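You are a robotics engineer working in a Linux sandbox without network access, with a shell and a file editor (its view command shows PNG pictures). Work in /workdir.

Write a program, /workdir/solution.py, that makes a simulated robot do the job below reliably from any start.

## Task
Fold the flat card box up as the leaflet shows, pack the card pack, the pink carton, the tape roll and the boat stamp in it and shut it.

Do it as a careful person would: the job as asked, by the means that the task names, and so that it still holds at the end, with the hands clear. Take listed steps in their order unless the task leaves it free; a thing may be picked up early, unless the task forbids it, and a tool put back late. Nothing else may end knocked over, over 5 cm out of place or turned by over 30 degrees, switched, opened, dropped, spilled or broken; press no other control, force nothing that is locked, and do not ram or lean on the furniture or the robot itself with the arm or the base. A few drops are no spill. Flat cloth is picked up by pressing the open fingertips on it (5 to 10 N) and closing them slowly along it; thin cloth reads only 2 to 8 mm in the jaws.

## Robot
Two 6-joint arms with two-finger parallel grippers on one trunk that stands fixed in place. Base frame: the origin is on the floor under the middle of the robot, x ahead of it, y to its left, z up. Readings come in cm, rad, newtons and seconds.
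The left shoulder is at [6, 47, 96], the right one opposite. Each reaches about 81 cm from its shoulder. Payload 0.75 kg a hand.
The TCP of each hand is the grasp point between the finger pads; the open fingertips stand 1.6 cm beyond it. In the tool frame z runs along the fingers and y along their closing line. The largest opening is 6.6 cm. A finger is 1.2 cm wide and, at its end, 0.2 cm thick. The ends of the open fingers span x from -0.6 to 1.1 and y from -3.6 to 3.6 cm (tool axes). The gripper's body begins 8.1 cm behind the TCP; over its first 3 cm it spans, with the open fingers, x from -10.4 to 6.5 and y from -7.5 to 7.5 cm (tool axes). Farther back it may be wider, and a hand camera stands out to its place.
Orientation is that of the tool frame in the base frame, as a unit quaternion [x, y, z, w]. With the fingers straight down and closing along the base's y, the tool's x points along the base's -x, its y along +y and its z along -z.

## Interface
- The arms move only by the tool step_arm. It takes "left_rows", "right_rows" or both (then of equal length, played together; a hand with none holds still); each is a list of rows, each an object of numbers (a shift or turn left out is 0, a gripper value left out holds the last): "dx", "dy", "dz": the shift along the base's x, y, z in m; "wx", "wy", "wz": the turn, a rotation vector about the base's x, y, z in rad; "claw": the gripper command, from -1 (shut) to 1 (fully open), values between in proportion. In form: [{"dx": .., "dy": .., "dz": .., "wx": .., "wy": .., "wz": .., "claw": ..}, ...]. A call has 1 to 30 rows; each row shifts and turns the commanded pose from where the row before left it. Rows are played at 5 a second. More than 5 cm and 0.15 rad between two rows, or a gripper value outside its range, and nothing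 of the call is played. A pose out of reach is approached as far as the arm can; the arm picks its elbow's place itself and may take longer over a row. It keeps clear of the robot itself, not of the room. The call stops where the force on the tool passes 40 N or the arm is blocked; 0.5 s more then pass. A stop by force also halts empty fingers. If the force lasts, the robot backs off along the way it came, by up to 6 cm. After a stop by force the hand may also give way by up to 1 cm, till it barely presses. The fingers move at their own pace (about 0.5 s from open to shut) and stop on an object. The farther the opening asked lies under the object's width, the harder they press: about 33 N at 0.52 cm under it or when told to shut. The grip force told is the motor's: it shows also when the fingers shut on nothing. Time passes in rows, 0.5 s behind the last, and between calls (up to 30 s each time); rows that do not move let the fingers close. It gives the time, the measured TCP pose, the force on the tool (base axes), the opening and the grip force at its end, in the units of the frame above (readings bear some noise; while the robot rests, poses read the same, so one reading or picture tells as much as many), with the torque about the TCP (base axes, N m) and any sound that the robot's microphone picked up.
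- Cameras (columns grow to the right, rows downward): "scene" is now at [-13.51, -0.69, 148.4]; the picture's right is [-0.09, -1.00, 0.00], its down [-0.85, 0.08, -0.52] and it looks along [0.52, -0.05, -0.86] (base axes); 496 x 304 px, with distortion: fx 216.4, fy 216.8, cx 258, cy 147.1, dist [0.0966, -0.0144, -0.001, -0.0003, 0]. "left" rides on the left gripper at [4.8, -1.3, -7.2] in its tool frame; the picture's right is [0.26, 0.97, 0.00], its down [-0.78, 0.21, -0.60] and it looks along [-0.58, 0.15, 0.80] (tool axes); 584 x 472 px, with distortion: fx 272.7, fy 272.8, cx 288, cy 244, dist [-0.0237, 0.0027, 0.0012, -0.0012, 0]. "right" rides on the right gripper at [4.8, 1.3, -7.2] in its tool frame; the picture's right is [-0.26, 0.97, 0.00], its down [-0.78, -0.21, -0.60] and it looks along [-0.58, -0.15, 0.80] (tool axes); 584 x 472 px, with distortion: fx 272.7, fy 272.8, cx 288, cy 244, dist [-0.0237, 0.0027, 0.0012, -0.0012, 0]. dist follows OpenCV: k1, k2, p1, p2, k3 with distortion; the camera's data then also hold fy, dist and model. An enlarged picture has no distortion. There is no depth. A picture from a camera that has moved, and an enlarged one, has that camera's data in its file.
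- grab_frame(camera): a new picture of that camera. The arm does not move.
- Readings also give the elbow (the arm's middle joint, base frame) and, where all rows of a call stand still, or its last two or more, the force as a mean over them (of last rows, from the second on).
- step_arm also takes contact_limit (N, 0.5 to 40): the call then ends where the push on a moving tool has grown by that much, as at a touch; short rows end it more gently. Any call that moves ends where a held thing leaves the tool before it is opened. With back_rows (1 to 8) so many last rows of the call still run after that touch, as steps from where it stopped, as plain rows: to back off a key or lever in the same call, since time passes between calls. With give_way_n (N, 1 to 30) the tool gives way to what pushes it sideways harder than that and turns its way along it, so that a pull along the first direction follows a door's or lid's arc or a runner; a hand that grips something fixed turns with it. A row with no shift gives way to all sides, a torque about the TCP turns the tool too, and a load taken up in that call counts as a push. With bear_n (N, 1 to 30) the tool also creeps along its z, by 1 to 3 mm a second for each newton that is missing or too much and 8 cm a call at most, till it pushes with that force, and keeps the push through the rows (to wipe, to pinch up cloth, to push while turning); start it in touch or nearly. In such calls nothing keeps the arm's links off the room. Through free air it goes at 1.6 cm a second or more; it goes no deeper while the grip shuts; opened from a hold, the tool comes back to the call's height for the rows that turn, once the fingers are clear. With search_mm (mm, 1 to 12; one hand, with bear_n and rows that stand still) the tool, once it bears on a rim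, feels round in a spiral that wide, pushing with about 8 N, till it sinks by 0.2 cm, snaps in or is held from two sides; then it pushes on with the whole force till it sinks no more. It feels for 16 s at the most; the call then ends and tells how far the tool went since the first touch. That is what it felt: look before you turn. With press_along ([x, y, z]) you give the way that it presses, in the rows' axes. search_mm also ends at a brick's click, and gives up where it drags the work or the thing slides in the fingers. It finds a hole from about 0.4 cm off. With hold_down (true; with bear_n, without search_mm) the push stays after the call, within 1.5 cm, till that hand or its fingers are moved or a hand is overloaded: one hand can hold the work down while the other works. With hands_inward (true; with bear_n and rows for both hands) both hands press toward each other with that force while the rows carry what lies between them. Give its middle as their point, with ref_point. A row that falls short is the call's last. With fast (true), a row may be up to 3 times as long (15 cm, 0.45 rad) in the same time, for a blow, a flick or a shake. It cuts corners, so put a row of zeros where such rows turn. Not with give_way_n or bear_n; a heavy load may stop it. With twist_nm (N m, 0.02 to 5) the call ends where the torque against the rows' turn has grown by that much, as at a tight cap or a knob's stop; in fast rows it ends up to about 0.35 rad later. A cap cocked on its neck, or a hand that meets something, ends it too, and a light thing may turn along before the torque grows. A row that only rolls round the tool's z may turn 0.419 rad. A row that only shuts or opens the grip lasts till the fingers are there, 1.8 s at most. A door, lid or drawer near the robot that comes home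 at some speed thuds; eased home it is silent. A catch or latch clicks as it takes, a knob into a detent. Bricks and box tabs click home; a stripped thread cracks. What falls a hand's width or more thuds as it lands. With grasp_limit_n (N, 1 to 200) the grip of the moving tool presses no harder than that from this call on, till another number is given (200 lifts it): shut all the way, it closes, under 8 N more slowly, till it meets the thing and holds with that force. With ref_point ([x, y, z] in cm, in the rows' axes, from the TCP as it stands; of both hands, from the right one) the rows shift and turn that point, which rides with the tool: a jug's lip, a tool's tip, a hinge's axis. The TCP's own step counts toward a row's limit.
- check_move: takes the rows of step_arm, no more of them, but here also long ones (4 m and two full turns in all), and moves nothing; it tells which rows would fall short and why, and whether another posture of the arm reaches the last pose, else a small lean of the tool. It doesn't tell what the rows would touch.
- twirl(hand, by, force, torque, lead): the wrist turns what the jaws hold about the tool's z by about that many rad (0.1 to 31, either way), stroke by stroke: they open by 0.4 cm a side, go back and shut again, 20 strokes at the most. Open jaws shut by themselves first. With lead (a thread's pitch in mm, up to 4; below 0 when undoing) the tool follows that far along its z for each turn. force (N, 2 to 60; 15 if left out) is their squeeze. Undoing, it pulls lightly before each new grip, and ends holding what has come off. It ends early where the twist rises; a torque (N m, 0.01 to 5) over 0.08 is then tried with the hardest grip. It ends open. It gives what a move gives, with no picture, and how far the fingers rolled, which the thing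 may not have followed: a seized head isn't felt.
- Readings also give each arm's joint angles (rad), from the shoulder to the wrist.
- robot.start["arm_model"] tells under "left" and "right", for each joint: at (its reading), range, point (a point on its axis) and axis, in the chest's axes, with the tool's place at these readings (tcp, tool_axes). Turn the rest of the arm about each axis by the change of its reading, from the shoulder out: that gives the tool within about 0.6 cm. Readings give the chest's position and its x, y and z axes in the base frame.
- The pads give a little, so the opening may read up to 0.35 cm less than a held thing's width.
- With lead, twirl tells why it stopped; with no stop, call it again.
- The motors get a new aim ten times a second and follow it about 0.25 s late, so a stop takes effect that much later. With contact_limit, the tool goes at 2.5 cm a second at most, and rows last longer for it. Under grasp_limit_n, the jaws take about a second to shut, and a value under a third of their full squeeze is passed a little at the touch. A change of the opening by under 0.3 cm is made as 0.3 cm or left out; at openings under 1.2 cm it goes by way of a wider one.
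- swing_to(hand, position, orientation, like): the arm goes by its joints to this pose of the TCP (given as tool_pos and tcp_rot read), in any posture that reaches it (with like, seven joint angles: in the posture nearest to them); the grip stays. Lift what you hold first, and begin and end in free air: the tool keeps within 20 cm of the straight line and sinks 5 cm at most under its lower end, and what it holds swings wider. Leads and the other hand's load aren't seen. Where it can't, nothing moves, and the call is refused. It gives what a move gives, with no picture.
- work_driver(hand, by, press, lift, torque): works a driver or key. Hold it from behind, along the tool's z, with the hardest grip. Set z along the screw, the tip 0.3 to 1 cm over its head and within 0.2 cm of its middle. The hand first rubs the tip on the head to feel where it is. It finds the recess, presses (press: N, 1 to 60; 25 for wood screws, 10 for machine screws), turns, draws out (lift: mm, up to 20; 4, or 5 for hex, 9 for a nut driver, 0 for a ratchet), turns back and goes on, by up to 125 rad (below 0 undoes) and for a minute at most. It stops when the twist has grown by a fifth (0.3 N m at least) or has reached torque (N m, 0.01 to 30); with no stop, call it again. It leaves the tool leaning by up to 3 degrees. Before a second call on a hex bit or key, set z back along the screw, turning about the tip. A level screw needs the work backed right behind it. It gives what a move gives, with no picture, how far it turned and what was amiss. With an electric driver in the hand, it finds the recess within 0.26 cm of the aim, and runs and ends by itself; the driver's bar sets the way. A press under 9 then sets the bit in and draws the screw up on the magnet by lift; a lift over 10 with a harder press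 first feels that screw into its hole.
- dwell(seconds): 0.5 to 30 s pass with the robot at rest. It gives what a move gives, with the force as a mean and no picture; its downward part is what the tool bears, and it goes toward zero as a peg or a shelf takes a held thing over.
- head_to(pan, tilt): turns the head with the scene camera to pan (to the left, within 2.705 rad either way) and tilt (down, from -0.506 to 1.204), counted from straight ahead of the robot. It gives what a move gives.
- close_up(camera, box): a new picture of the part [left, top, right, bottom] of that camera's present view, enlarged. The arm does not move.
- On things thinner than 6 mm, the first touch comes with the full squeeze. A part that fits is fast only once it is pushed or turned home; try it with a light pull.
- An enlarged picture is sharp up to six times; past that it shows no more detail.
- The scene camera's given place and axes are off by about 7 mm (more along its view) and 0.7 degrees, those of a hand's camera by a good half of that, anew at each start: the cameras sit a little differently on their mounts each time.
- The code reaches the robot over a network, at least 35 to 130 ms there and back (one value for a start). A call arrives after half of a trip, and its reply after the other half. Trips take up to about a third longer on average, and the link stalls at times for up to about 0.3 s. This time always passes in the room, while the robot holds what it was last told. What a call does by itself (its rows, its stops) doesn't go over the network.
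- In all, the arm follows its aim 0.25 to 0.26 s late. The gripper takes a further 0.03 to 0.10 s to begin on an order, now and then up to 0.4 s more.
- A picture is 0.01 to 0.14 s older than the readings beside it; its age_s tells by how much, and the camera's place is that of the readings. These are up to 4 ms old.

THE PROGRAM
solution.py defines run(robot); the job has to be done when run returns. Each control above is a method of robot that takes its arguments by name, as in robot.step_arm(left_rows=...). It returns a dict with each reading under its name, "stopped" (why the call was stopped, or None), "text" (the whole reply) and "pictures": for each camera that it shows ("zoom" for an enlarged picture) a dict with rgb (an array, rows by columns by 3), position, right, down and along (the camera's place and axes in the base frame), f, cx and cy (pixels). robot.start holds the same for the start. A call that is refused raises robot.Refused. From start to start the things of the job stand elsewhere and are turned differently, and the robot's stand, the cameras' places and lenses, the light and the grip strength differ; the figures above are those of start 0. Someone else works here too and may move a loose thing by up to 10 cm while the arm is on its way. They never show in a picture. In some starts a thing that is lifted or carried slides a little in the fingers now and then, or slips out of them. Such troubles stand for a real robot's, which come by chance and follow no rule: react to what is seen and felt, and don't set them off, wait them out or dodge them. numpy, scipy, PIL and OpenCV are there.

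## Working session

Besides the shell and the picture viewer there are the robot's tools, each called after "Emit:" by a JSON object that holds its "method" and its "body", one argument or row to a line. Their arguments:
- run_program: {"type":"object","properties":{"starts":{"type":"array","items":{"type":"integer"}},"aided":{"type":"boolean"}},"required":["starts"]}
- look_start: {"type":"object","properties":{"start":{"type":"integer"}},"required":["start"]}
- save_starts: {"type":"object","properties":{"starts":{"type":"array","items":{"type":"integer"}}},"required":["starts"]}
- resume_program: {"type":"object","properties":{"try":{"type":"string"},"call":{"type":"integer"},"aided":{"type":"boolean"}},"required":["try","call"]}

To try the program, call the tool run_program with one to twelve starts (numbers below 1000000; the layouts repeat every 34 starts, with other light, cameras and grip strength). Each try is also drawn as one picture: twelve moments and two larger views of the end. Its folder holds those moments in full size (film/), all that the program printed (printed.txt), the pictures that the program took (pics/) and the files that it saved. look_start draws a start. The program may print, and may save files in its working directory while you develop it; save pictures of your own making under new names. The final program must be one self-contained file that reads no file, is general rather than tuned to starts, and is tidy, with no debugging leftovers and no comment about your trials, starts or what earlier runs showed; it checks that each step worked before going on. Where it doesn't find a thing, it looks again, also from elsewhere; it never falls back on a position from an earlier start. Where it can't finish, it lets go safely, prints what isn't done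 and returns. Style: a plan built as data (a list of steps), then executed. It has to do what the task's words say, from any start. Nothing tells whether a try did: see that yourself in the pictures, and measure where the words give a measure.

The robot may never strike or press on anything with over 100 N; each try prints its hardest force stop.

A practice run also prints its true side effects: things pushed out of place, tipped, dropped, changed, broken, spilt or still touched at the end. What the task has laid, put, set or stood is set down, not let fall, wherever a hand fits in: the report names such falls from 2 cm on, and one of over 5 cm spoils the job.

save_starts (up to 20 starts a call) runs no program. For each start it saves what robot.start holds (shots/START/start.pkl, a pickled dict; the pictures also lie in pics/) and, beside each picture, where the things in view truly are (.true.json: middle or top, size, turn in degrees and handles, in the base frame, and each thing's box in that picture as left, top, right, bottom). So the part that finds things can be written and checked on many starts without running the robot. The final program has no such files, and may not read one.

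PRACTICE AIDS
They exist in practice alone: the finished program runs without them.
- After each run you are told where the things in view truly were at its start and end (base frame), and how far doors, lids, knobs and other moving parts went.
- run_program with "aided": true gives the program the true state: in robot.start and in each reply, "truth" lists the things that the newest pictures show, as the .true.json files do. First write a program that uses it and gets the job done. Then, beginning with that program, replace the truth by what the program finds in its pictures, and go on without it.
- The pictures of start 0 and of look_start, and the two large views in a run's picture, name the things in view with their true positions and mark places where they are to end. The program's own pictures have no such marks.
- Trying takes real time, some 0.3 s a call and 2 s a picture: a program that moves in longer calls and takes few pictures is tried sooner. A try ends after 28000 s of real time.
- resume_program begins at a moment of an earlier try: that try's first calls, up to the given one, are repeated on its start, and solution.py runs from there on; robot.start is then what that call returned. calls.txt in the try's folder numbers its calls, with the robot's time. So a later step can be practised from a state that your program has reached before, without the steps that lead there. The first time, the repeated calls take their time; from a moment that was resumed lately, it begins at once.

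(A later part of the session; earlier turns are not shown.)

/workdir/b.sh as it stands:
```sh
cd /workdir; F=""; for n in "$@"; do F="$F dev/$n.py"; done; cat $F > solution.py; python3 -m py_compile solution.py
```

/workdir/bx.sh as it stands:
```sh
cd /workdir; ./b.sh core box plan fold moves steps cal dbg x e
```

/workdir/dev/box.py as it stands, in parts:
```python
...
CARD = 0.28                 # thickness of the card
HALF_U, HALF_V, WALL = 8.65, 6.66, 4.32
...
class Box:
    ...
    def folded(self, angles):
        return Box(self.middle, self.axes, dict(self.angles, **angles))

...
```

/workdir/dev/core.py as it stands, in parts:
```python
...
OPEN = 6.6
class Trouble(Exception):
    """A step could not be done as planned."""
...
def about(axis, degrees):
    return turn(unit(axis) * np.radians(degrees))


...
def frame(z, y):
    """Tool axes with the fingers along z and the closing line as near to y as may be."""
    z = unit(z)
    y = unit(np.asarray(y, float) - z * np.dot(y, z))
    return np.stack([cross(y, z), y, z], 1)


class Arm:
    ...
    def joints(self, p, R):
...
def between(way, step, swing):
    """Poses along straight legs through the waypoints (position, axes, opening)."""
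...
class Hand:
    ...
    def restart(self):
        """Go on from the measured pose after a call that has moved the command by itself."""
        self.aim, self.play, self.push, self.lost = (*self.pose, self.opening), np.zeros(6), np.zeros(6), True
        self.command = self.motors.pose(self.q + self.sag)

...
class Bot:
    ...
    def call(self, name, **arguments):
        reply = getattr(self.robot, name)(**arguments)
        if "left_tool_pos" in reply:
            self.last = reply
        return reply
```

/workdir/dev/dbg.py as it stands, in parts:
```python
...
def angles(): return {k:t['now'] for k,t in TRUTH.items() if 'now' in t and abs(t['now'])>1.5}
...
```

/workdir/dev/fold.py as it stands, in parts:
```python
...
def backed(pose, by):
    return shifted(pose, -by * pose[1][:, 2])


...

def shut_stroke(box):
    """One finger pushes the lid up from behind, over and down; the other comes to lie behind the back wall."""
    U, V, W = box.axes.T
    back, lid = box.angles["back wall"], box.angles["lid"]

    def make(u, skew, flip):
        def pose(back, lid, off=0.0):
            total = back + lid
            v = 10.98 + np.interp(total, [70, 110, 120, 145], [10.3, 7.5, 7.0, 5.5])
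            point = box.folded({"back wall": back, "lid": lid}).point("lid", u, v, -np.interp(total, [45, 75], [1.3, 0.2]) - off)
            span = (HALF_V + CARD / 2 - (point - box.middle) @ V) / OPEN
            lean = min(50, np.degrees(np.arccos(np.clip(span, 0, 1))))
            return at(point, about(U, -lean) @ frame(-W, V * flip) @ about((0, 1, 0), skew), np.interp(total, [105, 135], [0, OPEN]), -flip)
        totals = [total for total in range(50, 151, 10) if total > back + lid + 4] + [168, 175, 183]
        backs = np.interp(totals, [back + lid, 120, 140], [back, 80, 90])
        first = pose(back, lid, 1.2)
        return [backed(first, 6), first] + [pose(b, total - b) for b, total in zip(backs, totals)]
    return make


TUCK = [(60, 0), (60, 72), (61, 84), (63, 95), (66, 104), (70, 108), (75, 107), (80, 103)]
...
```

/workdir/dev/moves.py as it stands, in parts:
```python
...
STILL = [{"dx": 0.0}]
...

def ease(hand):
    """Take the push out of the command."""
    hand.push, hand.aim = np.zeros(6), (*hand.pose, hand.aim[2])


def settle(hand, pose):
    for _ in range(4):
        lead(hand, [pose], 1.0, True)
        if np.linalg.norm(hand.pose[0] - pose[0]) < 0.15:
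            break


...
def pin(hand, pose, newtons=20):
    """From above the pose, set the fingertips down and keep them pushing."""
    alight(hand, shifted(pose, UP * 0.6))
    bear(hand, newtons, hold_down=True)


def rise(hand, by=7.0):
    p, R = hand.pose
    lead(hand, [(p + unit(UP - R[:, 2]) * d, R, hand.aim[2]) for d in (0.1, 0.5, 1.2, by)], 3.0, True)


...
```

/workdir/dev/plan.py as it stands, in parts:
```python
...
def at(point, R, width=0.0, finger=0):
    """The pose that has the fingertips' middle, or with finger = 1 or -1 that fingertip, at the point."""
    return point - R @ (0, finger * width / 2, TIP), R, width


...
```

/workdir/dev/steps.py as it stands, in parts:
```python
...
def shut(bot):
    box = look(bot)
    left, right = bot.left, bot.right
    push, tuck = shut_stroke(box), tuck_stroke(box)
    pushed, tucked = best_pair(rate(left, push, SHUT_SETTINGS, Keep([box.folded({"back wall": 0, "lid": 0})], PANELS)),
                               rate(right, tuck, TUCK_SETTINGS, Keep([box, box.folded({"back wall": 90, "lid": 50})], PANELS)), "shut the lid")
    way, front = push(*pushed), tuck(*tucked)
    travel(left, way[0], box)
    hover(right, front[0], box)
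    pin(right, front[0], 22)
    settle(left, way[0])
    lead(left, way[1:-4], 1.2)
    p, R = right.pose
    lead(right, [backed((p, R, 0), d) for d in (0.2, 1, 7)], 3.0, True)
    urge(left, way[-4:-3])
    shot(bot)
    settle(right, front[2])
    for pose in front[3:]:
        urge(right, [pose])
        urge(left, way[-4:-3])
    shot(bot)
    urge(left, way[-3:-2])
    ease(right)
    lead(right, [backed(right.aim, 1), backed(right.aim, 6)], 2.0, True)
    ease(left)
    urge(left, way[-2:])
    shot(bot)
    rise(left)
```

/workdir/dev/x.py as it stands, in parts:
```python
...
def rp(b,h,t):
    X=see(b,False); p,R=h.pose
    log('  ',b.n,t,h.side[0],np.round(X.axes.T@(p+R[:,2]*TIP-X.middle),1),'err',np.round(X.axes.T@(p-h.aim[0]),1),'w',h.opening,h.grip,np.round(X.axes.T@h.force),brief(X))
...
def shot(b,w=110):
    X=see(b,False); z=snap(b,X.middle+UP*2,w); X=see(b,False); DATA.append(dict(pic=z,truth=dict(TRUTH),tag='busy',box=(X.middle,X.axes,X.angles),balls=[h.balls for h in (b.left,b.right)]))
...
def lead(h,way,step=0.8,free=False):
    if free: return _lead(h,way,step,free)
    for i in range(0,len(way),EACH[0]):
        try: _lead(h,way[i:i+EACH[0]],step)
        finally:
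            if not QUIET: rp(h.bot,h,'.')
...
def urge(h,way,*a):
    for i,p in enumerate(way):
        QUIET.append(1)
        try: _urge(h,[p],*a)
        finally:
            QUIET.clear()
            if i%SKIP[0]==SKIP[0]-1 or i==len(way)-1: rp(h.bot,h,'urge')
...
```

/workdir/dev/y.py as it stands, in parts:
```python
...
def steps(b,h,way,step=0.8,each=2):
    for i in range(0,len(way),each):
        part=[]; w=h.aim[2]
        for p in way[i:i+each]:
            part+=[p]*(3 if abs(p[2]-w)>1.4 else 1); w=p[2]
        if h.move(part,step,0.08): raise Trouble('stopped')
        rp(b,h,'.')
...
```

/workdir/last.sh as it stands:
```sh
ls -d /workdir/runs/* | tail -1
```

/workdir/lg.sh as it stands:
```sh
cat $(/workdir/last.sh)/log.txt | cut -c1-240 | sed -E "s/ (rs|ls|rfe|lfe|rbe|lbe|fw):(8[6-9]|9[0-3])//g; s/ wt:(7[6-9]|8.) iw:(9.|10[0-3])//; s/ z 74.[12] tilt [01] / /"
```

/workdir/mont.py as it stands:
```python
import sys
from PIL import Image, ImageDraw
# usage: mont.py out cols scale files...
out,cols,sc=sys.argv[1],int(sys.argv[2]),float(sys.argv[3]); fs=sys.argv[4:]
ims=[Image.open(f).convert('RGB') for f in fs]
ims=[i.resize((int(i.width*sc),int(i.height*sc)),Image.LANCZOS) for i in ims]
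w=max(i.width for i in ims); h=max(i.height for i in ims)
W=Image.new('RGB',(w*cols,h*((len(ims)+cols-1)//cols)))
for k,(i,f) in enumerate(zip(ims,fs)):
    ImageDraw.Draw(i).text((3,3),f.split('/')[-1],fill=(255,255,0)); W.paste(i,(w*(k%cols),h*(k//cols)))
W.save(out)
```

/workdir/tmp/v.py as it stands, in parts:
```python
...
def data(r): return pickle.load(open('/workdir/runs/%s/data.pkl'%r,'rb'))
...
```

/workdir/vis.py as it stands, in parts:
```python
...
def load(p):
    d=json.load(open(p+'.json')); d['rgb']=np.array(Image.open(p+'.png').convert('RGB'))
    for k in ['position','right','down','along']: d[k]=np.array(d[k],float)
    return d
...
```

View /workdir/tmp/m0.png

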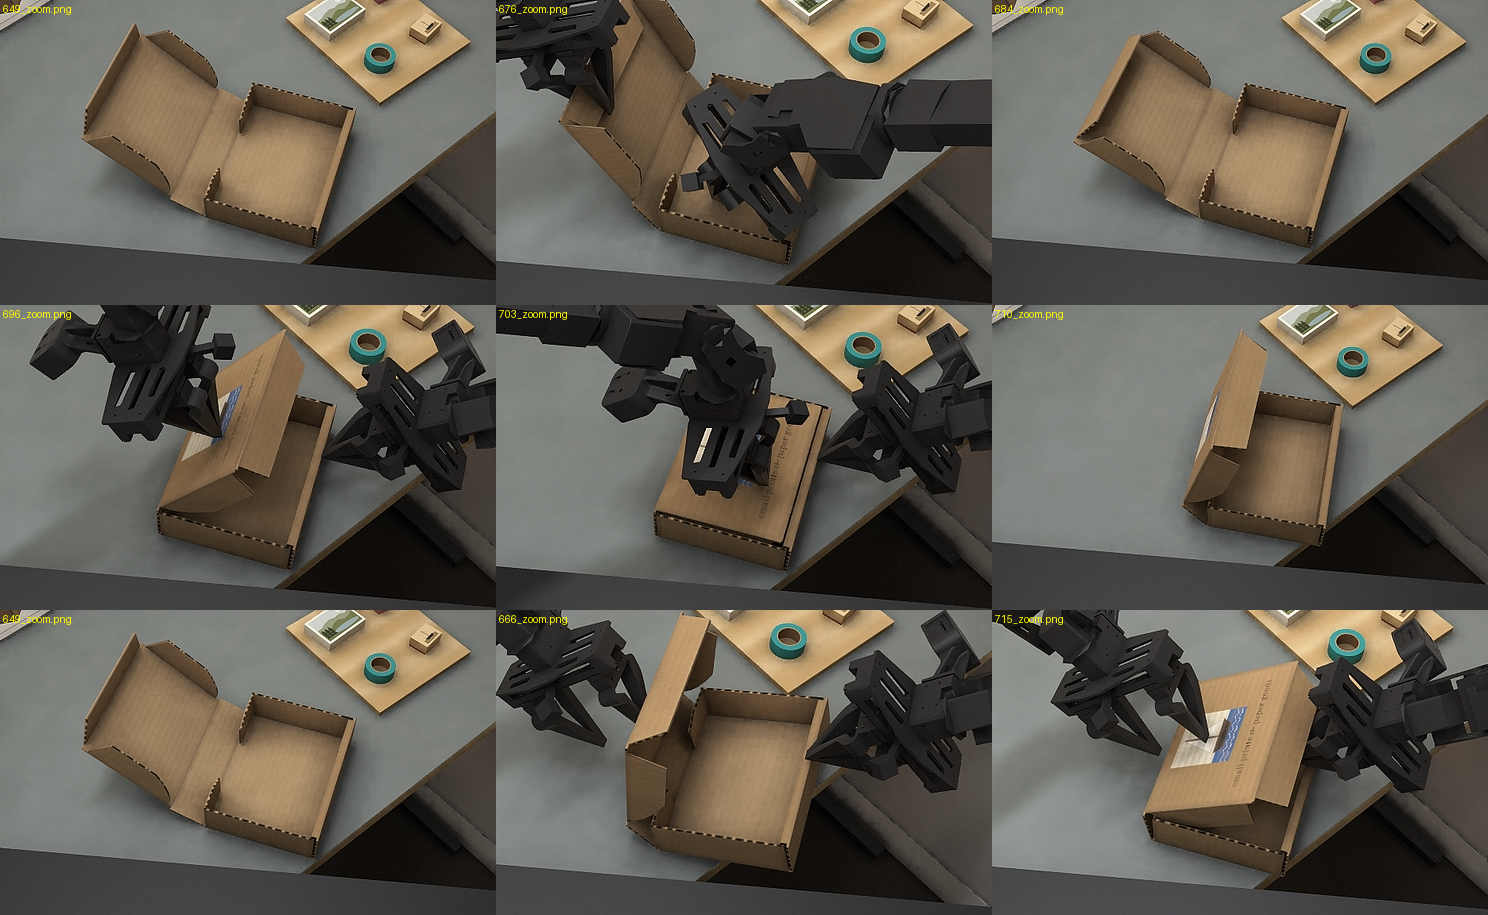

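```bash
cd /workdir; python3 - <<'E'
import re
s=open('dev/fold.py').read()
i=s.index('def shut_stroke')
s=s[:i]+'''TUCK = [(63, 60), (64, 76), (65, 92), (66, 104), (68, 112), (72, 112), (76, 110)]


def shut_stroke(box):
    """The shut fingers push the lid up and over. Then the jaws open: one finger stays on the lid, one backs the back wall."""
    U, V, W = box.axes.T
    back, lid = box.angles["back wall"], box.angles["lid"]

    def make(u, skew, flip):
        def axes(lean):
            return about(U, -lean) @ frame(-W, V * flip) @ about((0, 1, 0), skew)

        def push(back, lid, off=0.0):
            total = back + lid
            bent, v = box.folded({"back wall": back, "lid": lid}), 10.98 + np.interp(total, [70, 110], [10.3, 7.5])
            point = bent.point("lid", u, v, -np.interp(total, [45, 75], [1.3, 0.2]) - off)
            return at(point, axes(np.interp(total, [110, 150], [50, 15])))

        def straddle(lid, behind=CARD / 2, below=0.9):
            slope = np.radians(90 - lid)
            lean = slope + np.arcsin((CARD / 2 - behind * np.sin(slope) + below * np.cos(slope)) / OPEN)
            return at(box.point("floor", u, HALF_V + behind, WALL - below), axes(np.degrees(lean)), OPEN, flip)

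        totals = [total for total in range(50, 151, 10) if total > back + lid + 4]
        backs = np.interp(totals, [back + lid, 115, 130], [back, 80, 90])
        first = push(back, lid, 1.2)
        return [backed(first, 6), first] + [push(b, total - b) for b, total in zip(backs, totals)] + \\
               [straddle(62, 0.9, -1.5), straddle(62, 1.0, 0.7)] + [straddle(lid) for lid, _ in TUCK + [(80, 0), (86, 0)]]
    return make


def tuck_stroke(box):
    """The fingertips first bear on the front wall's top, then push the flap in behind it."""
    U, V, W = box.axes.T

    def make(u, lean, skew, flip):
        R = about(U, lean) @ about(V, skew) @ frame(-W, V * flip)

        def pose(lid, flap, off=0.0):
            bent = box.folded({"back wall": 90, "lid": lid, "lid flap": max(flap, box.angles["lid flap"])})
            return at(bent.point("lid flap", u, 25.5, -CARD / 2 - 0.1 - off), R)
        hold = at(box.point("floor", u, -6.4, WALL + CARD / 2), R)
        return [hold, backed(hold, 5), pose(*TUCK[0], 1.5)] + [pose(*angles) for angles in TUCK]
    return make
'''
open('dev/fold.py','w').write(s)
s=open('dev/moves.py').read()
s=s.replace('''def ease(hand):''','''def urge_both(bot, lefts, rights, most=0.07):
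    """As `urge`, for the two hands at once."""
    for goals in zip(lefts, rights):
        goals = dict(zip((bot.left, bot.right), goals))
        for _ in range(3):
            rows = {hand.side + "_rows": hand.rows(between([hand.aim, goal], 0.6, 0.06)) for hand, goal in goals.items()}
            count = max(map(len, rows.values()))
            if bot.call("step_arm", **{key: part + STILL * (count - len(part)) for key, part in rows.items()})["stopped"]:
                for hand in goals:
                    hand.restart()
                raise Trouble("the hands were stopped")
            for hand, goal in goals.items():
                hand.push = np.clip(hand.push + 0.8 * (hand.arm.joints(*goal[:2]) - hand.q), -most, most)
            if all(np.linalg.norm(hand.pose[0] - goal[0]) < 0.3 for hand, goal in goals.items()):
                break


def ease(hand):''')
open('dev/moves.py','w').write(s)
s=open('dev/steps.py').read()
i=s.index("    settle(left, way[0])\n    lead(left, way[1:-4], 1.2)")
s=s[:i]+'''    settle(left, way[0])
    first = -len(TUCK) - 2
    lead(left, way[1:first + 1], 1.2)
    shot(bot)
    p, R = right.pose
    lead(right, [backed((p, R, 0), d) for d in (0.2, 1, 5)], 3.0, True)
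    settle(right, front[2])
    urge_both(bot, way[first:-2], front[3:])
    shot(bot)
    urge(left, way[-2:-1])
    ease(right)
    lead(right, [backed(right.aim, 1), backed(right.aim, 6)], 2.0, True)
    urge(left, way[-1:])
    shot(bot)
    ease(left)
    rise(left)
'''
open('dev/steps.py','w').write(s)
s=open('dev/x.py').read()
s+='''_urge_both=urge_both
def urge_both(b,l,r,*a):
    for x,y in zip(l,r):
        try: _urge_both(b,[x],[y],*a)
        finally: rp(b,b.left,'both'); rp(b,b.right,'both')
'''
open('dev/x.py','w').write(s)
E
./bx.sh
```

```text
(no output)
```

Emit:
{"method": "resume_program", "body": {
  "try": "050_start1",
  "call": 574,
  "aided": true
}}

```text
start 1: the program ran to its end; ended at 1005 s after 37 calls; force stops 1, the hardest at 40 N; side effects: order box roll is still touched; order box lid is still touched; picture: runs/054_start1/film.png
truly, at the start (base frame, cm): flat card box middle [37.4, 11.7, 74.1], turned -44.0 degrees; card pack middle [59.2, -4.0, 75.7], turned -43.0 degrees; flat card box inside top [37.5, 11.8, 74.3], turned -44.0 degrees; pink carton middle [65.4, -10.5, 75.7], turned -54.0 degrees; tape roll middle [52.0, -10.2, 75.7], turned 133.0 degrees; boat stamp middle [57.8, -16.4, 75.7], turned -37.0 degrees; flat card box right front ear middle [38.8, -2.3, 74.1], turned to -0.0 degrees (shut 90.0, open 0.0); flat card box left front ear middle [23.4, 12.8, 74.1], turned to -0.0 degrees (shut 90.0, open 0.0); flat card box front wall middle [31.3, 5.4, 74.1], turned to -0.0 degrees (shut 90.0, open 0.0); flat card box wall top middle [29.5, 3.6, 74.1], turned to -0.0 degrees (shut 90.0, open 0.0); flat card box inner wall middle [27.8, 1.9, 74.1], turned to 0.0 degrees (shut 90.0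, open 0.0); flat card box left side middle [29.7, 19.3, 74.1], turned to 0.0 degrees (shut 90.0, open 0.0); flat card box left back ear middle [35.8, 25.5, 74.1], turned to 0.0 degrees (shut 90.0, open 0.0); flat card box right side middle [45.2, 4.2, 74.1], turned to 0.0 degrees (shut 90.0, open 0.0); flat card box back wall middle [43.6, 18.0, 74.1], turned to -0.0 degrees (shut 90.0, open 0.0); goods board middle [58.0, -10.0, 74.4], turned -47.0 degrees
truly, at the end (base frame, cm): flat card box middle [34.6, 0.7, 75.5], turned -8.0 degrees; card pack middle [59.2, -4.0, 75.7], turned -43.0 degrees; flat card box inside top [34.6, 0.9, 75.6], turned -8.0 degrees; pink carton middle [65.4, -10.5, 75.7], turned -54.0 degrees; tape roll middle [52.0, -10.2, 75.7], turned 133.0 degrees; boat stamp middle [57.8, -16.4, 75.7], turned -37.0 degrees; flat card box wall top middle [33.9, -4.6, 80.9], turned to 85.0 degrees (shut 90.0, open 0.0); flat card box lid flap middle [34.1, -3.6, 84.5], turned to 64.7 degrees (shut 90.0, open 0.0); flat card box front wall middle [33.8, -5.4, 78.9], turned to 90.4 degrees (shut 90.0, open 0.0); flat card box inner wall middle [33.9, -4.7, 78.8], turned to 94.0 degrees (shut 90.0, open 0.0); flat card box back wall middle [35.5, 7.5, 76.4], turned to 91.0 degrees (shut 90.0, open 0.0); flat card box lid middle [34.9, 2.8, 81.9], turned to 65.6 degrees (shut 90.0, open 0.0); flat card box left back ear middle [29.2, 7.7, 76.5], turned to 99.7 degrees (shut 90.0, open 0.0); flat card box left front ear middle [27.9, -4.2, 78.9], turned to 90.8 degrees (shut 90.0, open 0.0); flat card box left lid wing middle [26.8, 2.8, 80.9], turned to 96.9 degrees (shut 90.0, open 0.0); flat card box right lid wing middle [42.9, 0.6, 80.7], turned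 to 88.6 degrees (shut 90.0, open 0.0)
truly, parts that move: flat card box right front ear turns from 90 (shut) to 0 (open) degrees: -0 at the start, -0 to -0 on the way, -0 at the end; flat card box left front ear turns from 90 (shut) to 0 (open) degrees: -0 at the start, -0 to 91.1 on the way, 90.8 at the end; flat card box front wall turns from 90 (shut) to 0 (open) degrees: -0 at the start, -0 to 90.9 on the way, 90.4 at the end; flat card box wall top turns from 90 (shut) to 0 (open) degrees: -0 at the start, -0 to 94.9 on the way, 85 at the end; flat card box inner wall turns from 90 (shut) to 0 (open) degrees: 0 at the start, 0 to 94 on the way, 94 at the end; flat card box left side turns from 90 (shut) to 0 (open) degrees: 0 at the start, 0 to 89.8 on the way, 89.8 at the end; flat card box left back ear turns from 90 (shut) to 0 (open) degrees: 0 at the start, 0 to 116.9 on the way, 99.7 at the end; flat card box right side turns from 90 (shut) to 0 (open) degrees: 0 at the start, 0 to 89.8 on the way, 89.8 at the end
```

```bash
cd /workdir; ./lg.sh | sed 's/ rlw:89 llw:9.//'
```

```text
LOOK 5  [11.14 22.92] yaw -13 wt:90 iw:89 bw:22 lid:15 flap:60
   chose shut the lid [0.04 0.09 0.25] ((-2, 0, 1), (2, 45, 0, 1))
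   11 bear r [ 2.1 -6.5  4.7] err [0. 0. 0.] w 0.0 18.6 [ 1.  2. 25.] [11.15 22.93] yaw -13 wt:90 iw:88 bw:22 lid:15 flap:60
   14 . l [-2.1 17.8  9.3] err [-0.1  0.  -0.1] w 0.0 18.5 [ 1.  0. -5.] [11.15 22.93] yaw -13 wt:91 iw:88 bw:22 lid:20 flap:60
   15 . l [-2.  13.7 12.4] err [-0.  -0.  -0.1] w 0.0 18.0 [ 1.  0. -5.] [11.15 22.93] yaw -13 wt:92 iw:87 bw:22 lid:26 flap:60
   16 . l [-2.1  9.1 12.7] err [-0.   0.1  0. ] w 0.0 18.2 [-5.  5.  2.] [11.16 22.92] yaw -13 wt:93 iw:86 bw:55 lid:36 flap:60
   17 . l [-2.   5.3 11.3] err [ 0. -0. -0.] w 0.0 18.6 [-6.  4.  2.] [11.14 22.93] yaw -13 wt:94 iw:85 bw:68 lid:45 flap:60
   18 . l [-1.9  2.1 10.2] err [ 0.1  0.1 -0. ] w 0.0 18.5 [-5.  5.  3.] [11.14 22.93] yaw -13 wt:95 iw:85 bw:84 lid:48 flap:60
   19 . l [-1.9  0.2  8.3] err [ 0.1 -0.1  0.1] w 0.0 18.5 [-5.  5.  3.] [11.14 22.92] yaw -13 wt:95 iw:85 bw:91 lid:58 flap:60
   20 . l [-1.9  4.4  5.5] err [ 0.1 -0.4  0.2] w 6.59 0.4 [ 1. -1.  5.] [11.15 22.93] yaw -13 wt:95 iw:85 bw:90 lid:60 flap:60
   21 . l [-1.8  4.1  5.2] err [ 0.2 -0.  -0.1] w 6.53 0.0 [1. 2. 4.] [11.15 22.93] yaw -13 wt:95 iw:85 bw:91 lid:63 flap:60
   30 both l [-1.5  5.7  5.1] err [0.8 1.  0.1] w 6.47 0.0 [3. 8. 6.] [ 9.59 24.3 ] yaw -13 z 76.4 tilt 20 bw:91 lid:70 flap:63
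   30 both r [ 2.1 -6.4  4.6] err [ 0.4 -0.1 -0.1] w 0.0 19.6 [ -0. -14.   0.] [ 9.59 24.3 ] yaw -13 z 76.4 tilt 20 bw:91 lid:70 flap:63
   33 both l [-1.3  5.4  5. ] err [0.7 0.9 0.1] w 6.24 0.0 [ 3. 18. 10.] [ 9.97 23.97] yaw -11 z 75.9 tilt 15 bw:92 lid:67 flap:69 rbe:115 rlw:89 lbe:115 llw:97
   33 both r [ 2.1 -6.3  4.6] err [ 0.5 -0.3 -0.4] w 0.0 20.1 [ -4. -31.  -4.] [ 9.97 23.97] yaw -11 z 75.9 tilt 15 bw:92 lid:67 flap:69 rbe:115 rlw:89 lbe:115 llw:97
   36 both l [-1.3  5.4  5. ] err [0.8 1.1 0.2] w 6.19 0.0 [-5. 26. 14.] [10.56 23.95] yaw -8 z 75.6 tilt 13 bw:92 lid:66 flap:72 rbe:117 rlw:89 lbe:117 llw:97
   36 both r [ 2.  -6.4  4.6] err [ 0.9 -0.5 -0.3] w 0.0 20.0 [ -3. -36.  -3.] [10.56 23.95] yaw -8 z 75.6 tilt 13 bw:92 lid:66 flap:72 rbe:117 rlw:89 lbe:117 llw:97
STOP stopped in row 1 (right hand): the force on the tool passed its limit at 40 N (the readings are from after the
   37 both l [-1.2  5.4  5. ] err [0. 0. 0.] w 6.55 0.0 [-1.  1.  3.] [10.8  23.95] yaw -8 z 75.5 tilt 11 bw:91 lid:66 flap:65 rbe:101 rlw:89 lbe:101 llw:97
   37 both r [ 2.1 -6.3  4.6] err [0. 0. 0.] w 0.0 19.9 [ 4.  4. -2.] [10.8  23.95] yaw -8 z 75.5 tilt 11 bw:91 lid:66 flap:65 rbe:101 rlw:89 lbe:101 llw:97
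end 37
TROUBLE the hands were stopped
```

```bash
cd /workdir; ls runs/054_start1/film runs/054_start1/pics; tail -22 runs/054_start1/calls.txt | cut -c1-200; python3 mont.py tmp/m0.png 2 1.3 runs/054_start1/pics/*zoom.png $(ls runs/054_start1/film/* | tail -2)
```

```text
runs/054_start1/film:
00_958s.png
01_958s.png
02_958s.png
03_958s.png
04_958s.png
05_958s.png
06_959s.png
07_959s.png
08_959s.png
09_959s.png
10_1005s.png
11_1005s.png

runs/054_start1/pics:
644_scene.json
644_scene.png
645_scene.json
645_scene.png
647_scene.json
647_scene.png
648_scene.json
648_scene.png
649_zoom.json
649_zoom.png
666_zoom.json
666_zoom.png
590 981.3 s step_arm
591 982.7 s step_arm
592 984.1 s step_arm
593 985.5 s step_arm
594 988.2 s step_arm
595 989.0 s step_arm
596 989.1 s close_up
597 990.5 s step_arm
598 992.4 s step_arm
599 993.2 s step_arm
600 994.0 s step_arm
601 994.8 s step_arm
602 996.0 s step_arm
603 997.0 s step_arm
604 998.1 s step_arm
605 999.1 s step_arm
606 1000.0 s step_arm
607 1000.8 s step_arm
608 1001.9 s step_arm
609 1002.7 s step_arm
610 1003.5 s step_arm
611 1004.5 s step_arm
```

View /workdir/tmp/m0.png

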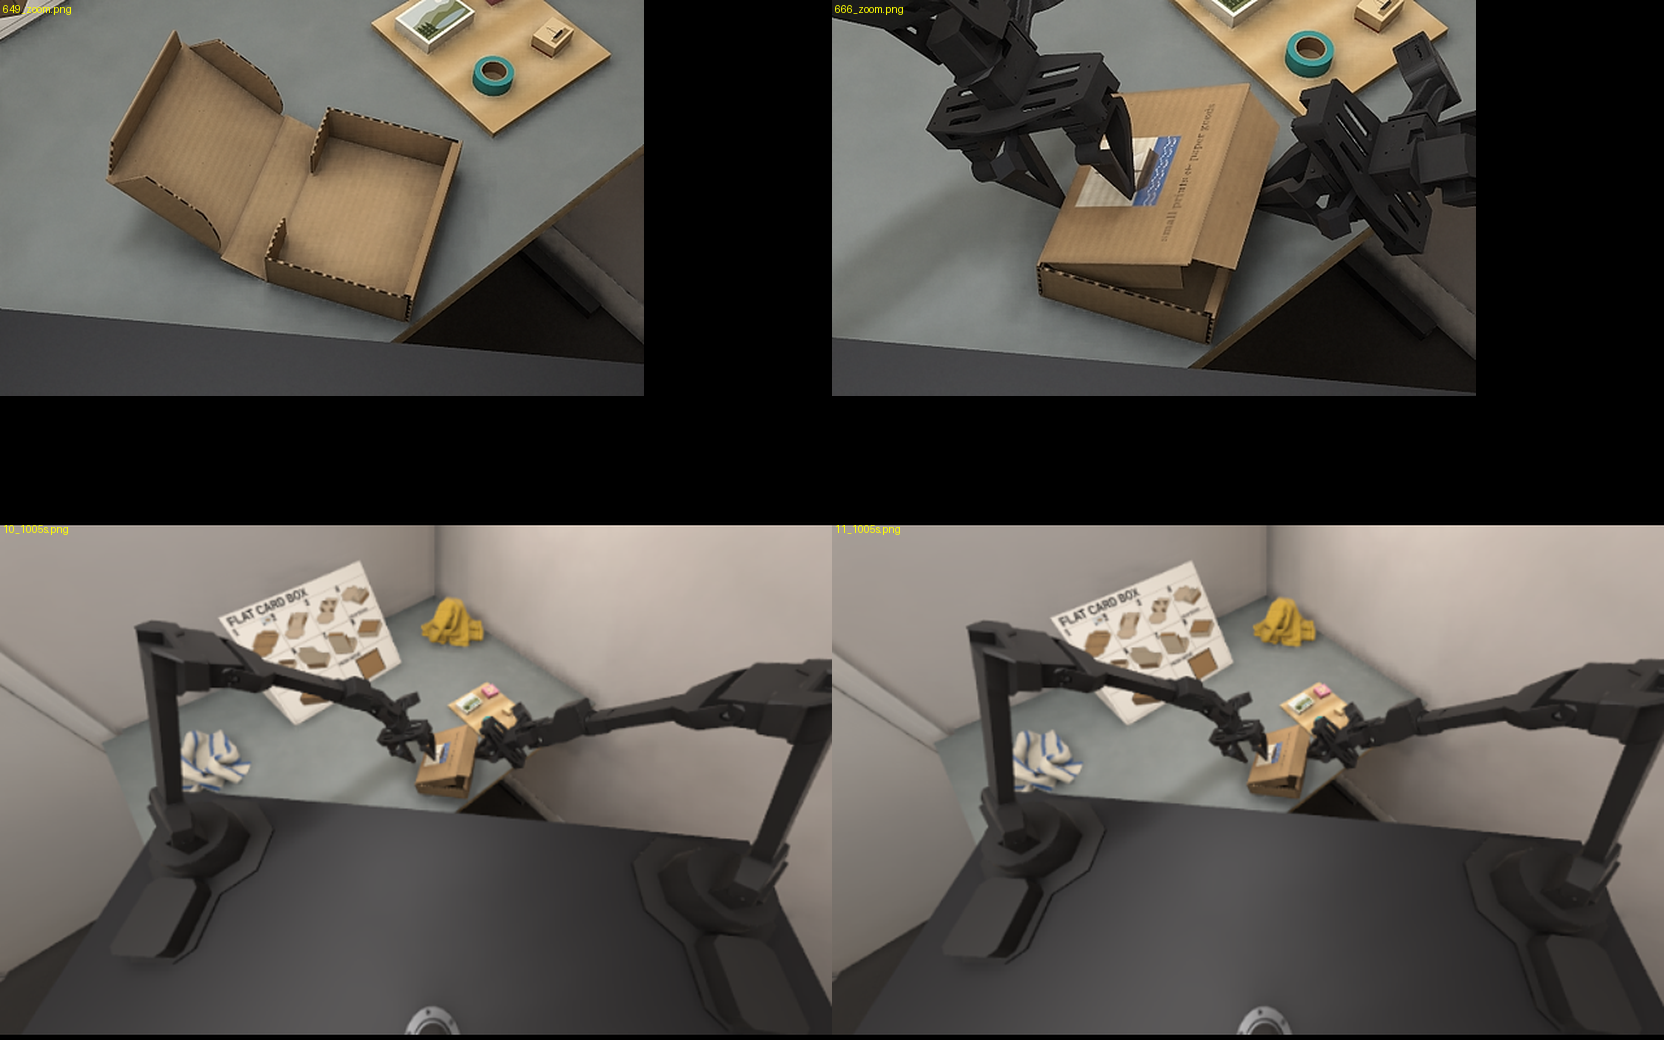

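```bash
cd /workdir; python3 - <<'E'
import pickle,numpy as np
D=pickle.load(open('runs/054_start1/data.pkl','rb'))
for r in D:
    if 'n' in r and r['n']>=10:
        t=r['truth']['flat card box']; w=r['truth'].get('wall top',{})
        print(r['n'],r['hand'],r['right_tool_pos'],r['right_force'],r['right_gripper_width'],r['right_finger_force'],t['centre'],t['tilt'],w.get('centre'),w.get('now'),r['truth']['inner wall'].get('now'))
E
```

```text
10 right [36.21, -6.16, 81.12] [-3.7, -4.0, 2.8] 0.0 18.7 [34.1, 1.7, 74.1] 0 [32.7, -4.5, 78.5] 90.5 88.6
12 left [36.76, -6.33, 80.86] [2.4, 2.5, 26.7] 0.0 19.3 [34.1, 1.7, 74.2] 0 [32.7, -4.5, 78.4] 91.1 88.0
13 left [36.79, -6.32, 80.86] [1.8, 1.2, 30.3] 0.0 19.8 [34.1, 1.7, 74.1] 0 [32.7, -4.5, 78.4] 91.1 88.0
14 left [36.84, -6.35, 80.86] [2.2, 0.8, 32.8] 0.0 19.2 [34.1, 1.7, 74.2] 0 [32.7, -4.5, 78.4] 91.2 87.8
15 left [36.84, -6.36, 80.85] [0.4, 0.3, 33.8] 0.0 19.3 [34.1, 1.7, 74.2] 1 [32.7, -4.5, 78.4] 92.0 87.1
16 left [36.83, -6.36, 80.84] [0.4, 0.7, 34.9] 0.0 19.4 [34.1, 1.7, 74.2] 0 [32.7, -4.5, 78.4] 93.0 86.0
17 left [36.83, -6.37, 80.84] [1.0, -0.5, 33.8] 0.0 19.9 [34.1, 1.7, 74.1] 0 [32.7, -4.5, 78.4] 94.2 85.4
18 left [36.83, -6.37, 80.83] [0.6, -0.2, 34.9] 0.0 19.7 [34.1, 1.7, 74.2] 0 [32.7, -4.5, 78.4] 94.6 85.1
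19 left [36.83, -6.37, 80.83] [0.6, 0.2, 34.1] 0.0 19.4 [34.1, 1.7, 74.1] 0 [32.7, -4.5, 78.4] 94.8 84.9
20 left [36.83, -6.37, 80.83] [0.1, 0.6, 33.9] 0.0 19.6 [34.1, 1.7, 74.1] 0 [32.7, -4.5, 78.4] 94.9 84.9
21 left [36.84, -6.37, 80.83] [-0.4, -1.0, 34.5] 0.0 19.2 [34.1, 1.7, 74.2] 0 [32.7, -4.5, 78.4] 94.9 84.9
23 right [35.06, -10.59, 82.61] [4.5, 3.8, -5.8] 0.0 20.1 [32.5, -3.6, 75.1] 8 [31.3, -9.1, 80.3] 94.4 84.6
24 right [35.67, -7.23, 85.7] [-0.6, -2.5, -5.2] 0.0 20.3 [33.4, -1.9, 77.0] 26 [32.5, -5.6, 83.7] 88.1 90.9
25 right [35.73, -6.97, 86.1] [0.6, -2.9, -6.9] 0.0 19.8 [33.4, -1.9, 77.3] 28 [32.6, -5.4, 84.1] 86.2 92.8
26 right [35.81, -6.86, 86.24] [4.4, 1.5, -1.7] 0.0 19.3 [33.4, -1.9, 77.3] 29 [32.6, -5.2, 84.2] 85.2 93.8
27 right [35.6, -7.0, 86.08] [-0.3, -2.6, 0.5] 0.0 19.9 [33.2, -1.9, 77.2] 28 [32.5, -5.4, 84.0] 85.1 93.9
```

```bash
cd /workdir; python3 - <<'E'
s=open('dev/fold.py').read()
s=s.replace('''hold = at(box.point("floor", u, -6.4, WALL + CARD / 2), R)''','''hold = at(box.point("floor", u, -6.25, WALL + CARD / 2), R, 1.2, flip)''')
open('dev/fold.py','w').write(s)
s=open('dev/steps.py').read()
s=s.replace("pin(right, front[0], 22)","pin(right, front[0], 15)").replace("backed((p, R, 0), d)","backed((p, R, 1.2), d)")
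open('dev/steps.py','w').write(s)
E
./bx.sh
```

```text
(no output)
```

Emit:
{"method": "resume_program", "body": {
  "try": "050_start1",
  "call": 574,
  "aided": true
}}

```text
start 1: the program ran to its end; ended at 1037 s after 45 calls; force stops 0; side effects: none; picture: runs/055_start1/film.png
truly, at the start (base frame, cm): flat card box middle [37.4, 11.7, 74.1], turned -44.0 degrees; card pack middle [59.2, -4.0, 75.7], turned -43.0 degrees; flat card box inside top [37.5, 11.8, 74.3], turned -44.0 degrees; pink carton middle [65.4, -10.5, 75.7], turned -54.0 degrees; tape roll middle [52.0, -10.2, 75.7], turned 133.0 degrees; boat stamp middle [57.8, -16.4, 75.7], turned -37.0 degrees; flat card box right front ear middle [38.8, -2.3, 74.1], turned to -0.0 degrees (shut 90.0, open 0.0); flat card box left front ear middle [23.4, 12.8, 74.1], turned to -0.0 degrees (shut 90.0, open 0.0); flat card box front wall middle [31.3, 5.4, 74.1], turned to -0.0 degrees (shut 90.0, open 0.0); flat card box wall top middle [29.5, 3.6, 74.1], turned to -0.0 degrees (shut 90.0, open 0.0); flat card box inner wall middle [27.8, 1.9, 74.1], turned to 0.0 degrees (shut 90.0, open 0.0); flat card box left side middle [29.7, 19.3, 74.1], turned to 0.0 degrees (shut 90.0, open 0.0); flat card box left back ear middle [35.8, 25.5, 74.1], turned to 0.0 degrees (shut 90.0, open 0.0); flat card box right side middle [45.2, 4.2, 74.1], turned to 0.0 degrees (shut 90.0, open 0.0); flat card box back wall middle [43.6, 18.0, 74.1], turned to -0.0 degrees (shut 90.0, open 0.0); goods board middle [58.0, -10.0, 74.4], turned -47.0 degrees
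truly, at the end (base frame, cm): flat card box middle [33.7, 1.2, 74.1], turned -11.0 degrees; card pack middle [59.2, -4.0, 75.7], turned -43.0 degrees; pink carton middle [65.4, -10.5, 75.7], turned -54.0 degrees; tape roll middle [52.0, -10.2, 75.7], turned 133.0 degrees; boat stamp middle [57.8, -16.4, 75.7], turned -37.0 degrees; flat card box wall top middle [32.6, -5.1, 78.4], turned to 91.1 degrees (shut 90.0, open 0.0); striped hand towel middle [29.0, 66.1, 75.7], its own corners [[32.5, 55.5, 74.3], [21.1, 64.1, 74.1], [29.4, 71.5, 79.1], [36.8, 68.2, 74.1]], 36% lying open; flat card box lid flap middle [32.7, -4.2, 77.6], turned to 89.3 degrees (shut 90.0, open 0.0); flat card box front wall middle [32.5, -5.4, 76.3], turned to 89.3 degrees (shut 90.0, open 0.0); flat card box inner wall middle [32.6, -4.7, 76.3], turned to 88.0 degrees (shut 90.0, open 0.0); flat card box left front ear middle [26.7, -3.9, 76.3], turned to 89.5 degrees (shut 90.0, open 0.0); flat card box lid middle [33.9, 1.9, 78.9], turned to 89.1 degrees (shut 90.0, open 0.0); flat card box right lid wing middle [41.9, 0.1, 77.3], turned to 88.6 degrees (shut 90.0, open 0.0); flat card box right side middle [42.3, -0.4, 76.3], turned to 89.3 degrees (shut 90.0, open 0.0); goods board middle [58.0, -10.0, 74.4], turned -47.0 degrees; flat card box left lid wing middle [25.9, 3.0, 77.3], turned to 97.0 degrees (shut 90.0, open 0.0)
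truly, parts that move: flat card box right front ear turns from 90 (shut) to 0 (open) degrees: -0 at the start, -0 to -0 on the way, -0 at the end; flat card box left front ear turns from 90 (shut) to 0 (open) degrees: -0 at the start, -0 to 89.7 on the way, 89.5 at the end; flat card box front wall turns from 90 (shut) to 0 (open) degrees: -0 at the start, -0 to 90.1 on the way, 89.3 at the end; flat card box wall top turns from 90 (shut) to 0 (open) degrees: -0 at the start, -0 to 91.1 on the way, 91.1 at the end; flat card box inner wall turns from 90 (shut) to 0 (open) degrees: 0 at the start, 0 to 88.6 on the way, 88 at the end; flat card box left side turns from 90 (shut) to 0 (open) degrees: 0 at the start, 0 to 89.3 on the way, 89.3 at the end; flat card box left back ear turns from 90 (shut) to 0 (open) degrees: 0 at the start, 0 to 90.1 on the way, 89.3 at the end; flat card box right side turns from 90 (shut) to 0 (open) degrees: 0 at the start, 0 to 89.3 on the way, 89.3 at the end
```

```bash
cd /workdir; ./lg.sh | sed 's/ rlw:89 llw:9.//'
```

```text
LOOK 5  [11.14 22.92] yaw -13 wt:90 iw:89 bw:22 lid:15 flap:60
   chose shut the lid [0.04 0.09 0.25] ((-2, 0, 1), (2, 45, 0, 1))
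   11 bear r [ 2.1 -6.8  4. ] err [0. 0. 0.] w 1.45 5.9 [ 2.  3. 19.] [11.15 22.93] yaw -13 wt:90 iw:88 bw:22 lid:15 flap:60
   13 . l [-2.  17.8  9.5] err [-0.  -0.1  0.1] w 0.0 18.3 [-0. -0. -5.] [11.15 22.93] yaw -13 wt:90 iw:88 bw:22 lid:20 flap:60
   14 . l [-2.  13.6 12.6] err [ 0.   0.1 -0. ] w 0.0 18.8 [-0.  1. -5.] [11.15 22.93] yaw -13 wt:90 iw:88 bw:22 lid:27 flap:60
   15 . l [-1.9  8.9 12.6] err [ 0.1  0.  -0. ] w 0.0 19.0 [-5.  4.  3.] [11.15 22.92] yaw -13 wt:91 iw:88 bw:56 lid:36 flap:60
   16 . l [-1.9  5.4 11.3] err [0.1 0.1 0. ] w 0.0 19.1 [-5.  4.  4.] [11.15 22.92] yaw -13 wt:91 iw:88 bw:67 lid:45 flap:60
   17 . l [-1.9  2.1 10.2] err [0.1 0.1 0. ] w 0.0 18.6 [-5.  5.  2.] [11.15 22.92] yaw -13 wt:91 iw:88 bw:84 lid:47 flap:60
   18 . l [-1.9  0.2  8.4] err [ 0.1 -0.1  0.1] w 0.0 18.8 [-5.  5.  3.] [11.16 22.9 ] yaw -13 wt:91 iw:88 bw:91 lid:58 flap:60
   19 . l [-2.   4.6  5.5] err [-0.  -0.2  0.2] w 6.59 0.0 [ 1. -1.  5.] [11.17 22.91] yaw -13 wt:91 iw:88 bw:91 lid:60 flap:60
   20 . l [-1.9  4.3  5.2] err [ 0.1  0.2 -0.1] w 6.57 0.0 [1. 1. 3.] [11.15 22.93] yaw -13 wt:91 iw:88 bw:91 lid:62 flap:60
   25 both l [-2.   4.5  5.2] err [ 0.1  0.2 -0.1] w 6.59 0.1 [-2.  0.  5.] [11.04 23.05] yaw -13 wt:91 iw:88 bw:91 lid:61 flap:70
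   25 both r [ 2.  -6.   8.9] err [0.1 0.1 0.1] w 0.0 18.7 [-2. -6.  3.] [11.04 23.05] yaw -13 wt:91 iw:88 bw:91 lid:61 flap:70
   26 both l [-1.9  3.9  5.3] err [ 0.1 -0.1  0. ] w 6.59 0.1 [-6.  4.  1.] [11.27 22.87] yaw -12 wt:91 iw:88 bw:90 lid:64 flap:76
   26 both r [ 2.  -6.1  8.1] err [ 0.1  0.  -0. ] w 0.0 18.3 [-3. -6.  4.] [11.27 22.87] yaw -12 wt:91 iw:88 bw:90 lid:64 flap:76
   27 both l [-1.9  3.9  5.2] err [0.1 0.  0. ] w 6.59 0.1 [-4.  5.  2.] [11.3 22.9] yaw -12 wt:91 iw:88 bw:90 lid:66 flap:88
   27 both r [ 2.  -5.8  7.5] err [ 0.2 -0.1 -0. ] w 0.0 18.2 [-4. -7.  5.] [11.3 22.9] yaw -12 wt:91 iw:88 bw:90 lid:66 flap:88
   28 both l [-1.9  4.1  5.1] err [ 0.1  0.2 -0.1] w 6.59 0.0 [-5.  6.  4.] [11.3 22.9] yaw -12 wt:91 iw:88 bw:87 lid:70 flap:94
   28 both r [ 2.  -5.4  7.2] err [ 0.2 -0.1  0. ] w 0.0 18.5 [-2. -7.  5.] [11.3 22.9] yaw -12 wt:91 iw:88 bw:87 lid:70 flap:94
   29 both l [-1.9  4.   5. ] err [ 0.   0.2 -0.1] w 6.59 0.0 [-4.  6.  2.] [11.34 22.81] yaw -12 wt:91 iw:88 bw:87 lid:73 flap:98
   29 both r [ 2.  -5.4  6.6] err [ 0.2 -0.2 -0.1] w 0.0 18.2 [-2. -7.  4.] [11.34 22.81] yaw -12 wt:91 iw:88 bw:87 lid:73 flap:98
   30 both l [-1.9  3.8  4.8] err [-0.   0.1 -0.1] w 6.59 0.0 [-6.  8.  1.] [11.31 22.77] yaw -11 wt:91 iw:88 bw:88 lid:75 flap:106
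   30 both r [ 2.1 -5.3  5.8] err [ 0.2  0.  -0. ] w 0.0 18.3 [ 1. -2.  4.] [11.31 22.77] yaw -11 wt:91 iw:88 bw:88 lid:75 flap:106
   31 both l [-1.9  3.7  4.7] err [0.1 0.  0.1] w 6.59 0.1 [-5.  7.  2.] [11.32 22.97] yaw -11 wt:91 iw:88 bw:90 lid:75 flap:109
   31 both r [ 1.6 -5.4  4.9] err [-0.1  0.1 -0.1] w 0.0 18.1 [ 1. -2.  4.] [11.32 22.97] yaw -11 wt:91 iw:88 bw:90 lid:75 flap:109
   33 urge l [-1.9  3.5  4.7] err [ 0.1 -0.1  0.3] w 6.55 0.1 [-6.  8.  3.] [11.36 23.01] yaw -10 wt:91 iw:88 bw:91 lid:77 flap:111
   36 urge l [-1.8  3.8  4.2] err [-0.2 -0.4  0. ] w 6.59 0.1 [-2.  2.  4.] [10.6  22.92] yaw -10 wt:91 iw:88 bw:87 lid:89 flap:90
LOOK 42  [10.52 23.  ] yaw -10 wt:91 iw:88 bw:87 lid:89 flap:89
LOOK 45  [10.52 23.  ] yaw -10 wt:91 iw:88 bw:87 lid:89 flap:89
end 45
```

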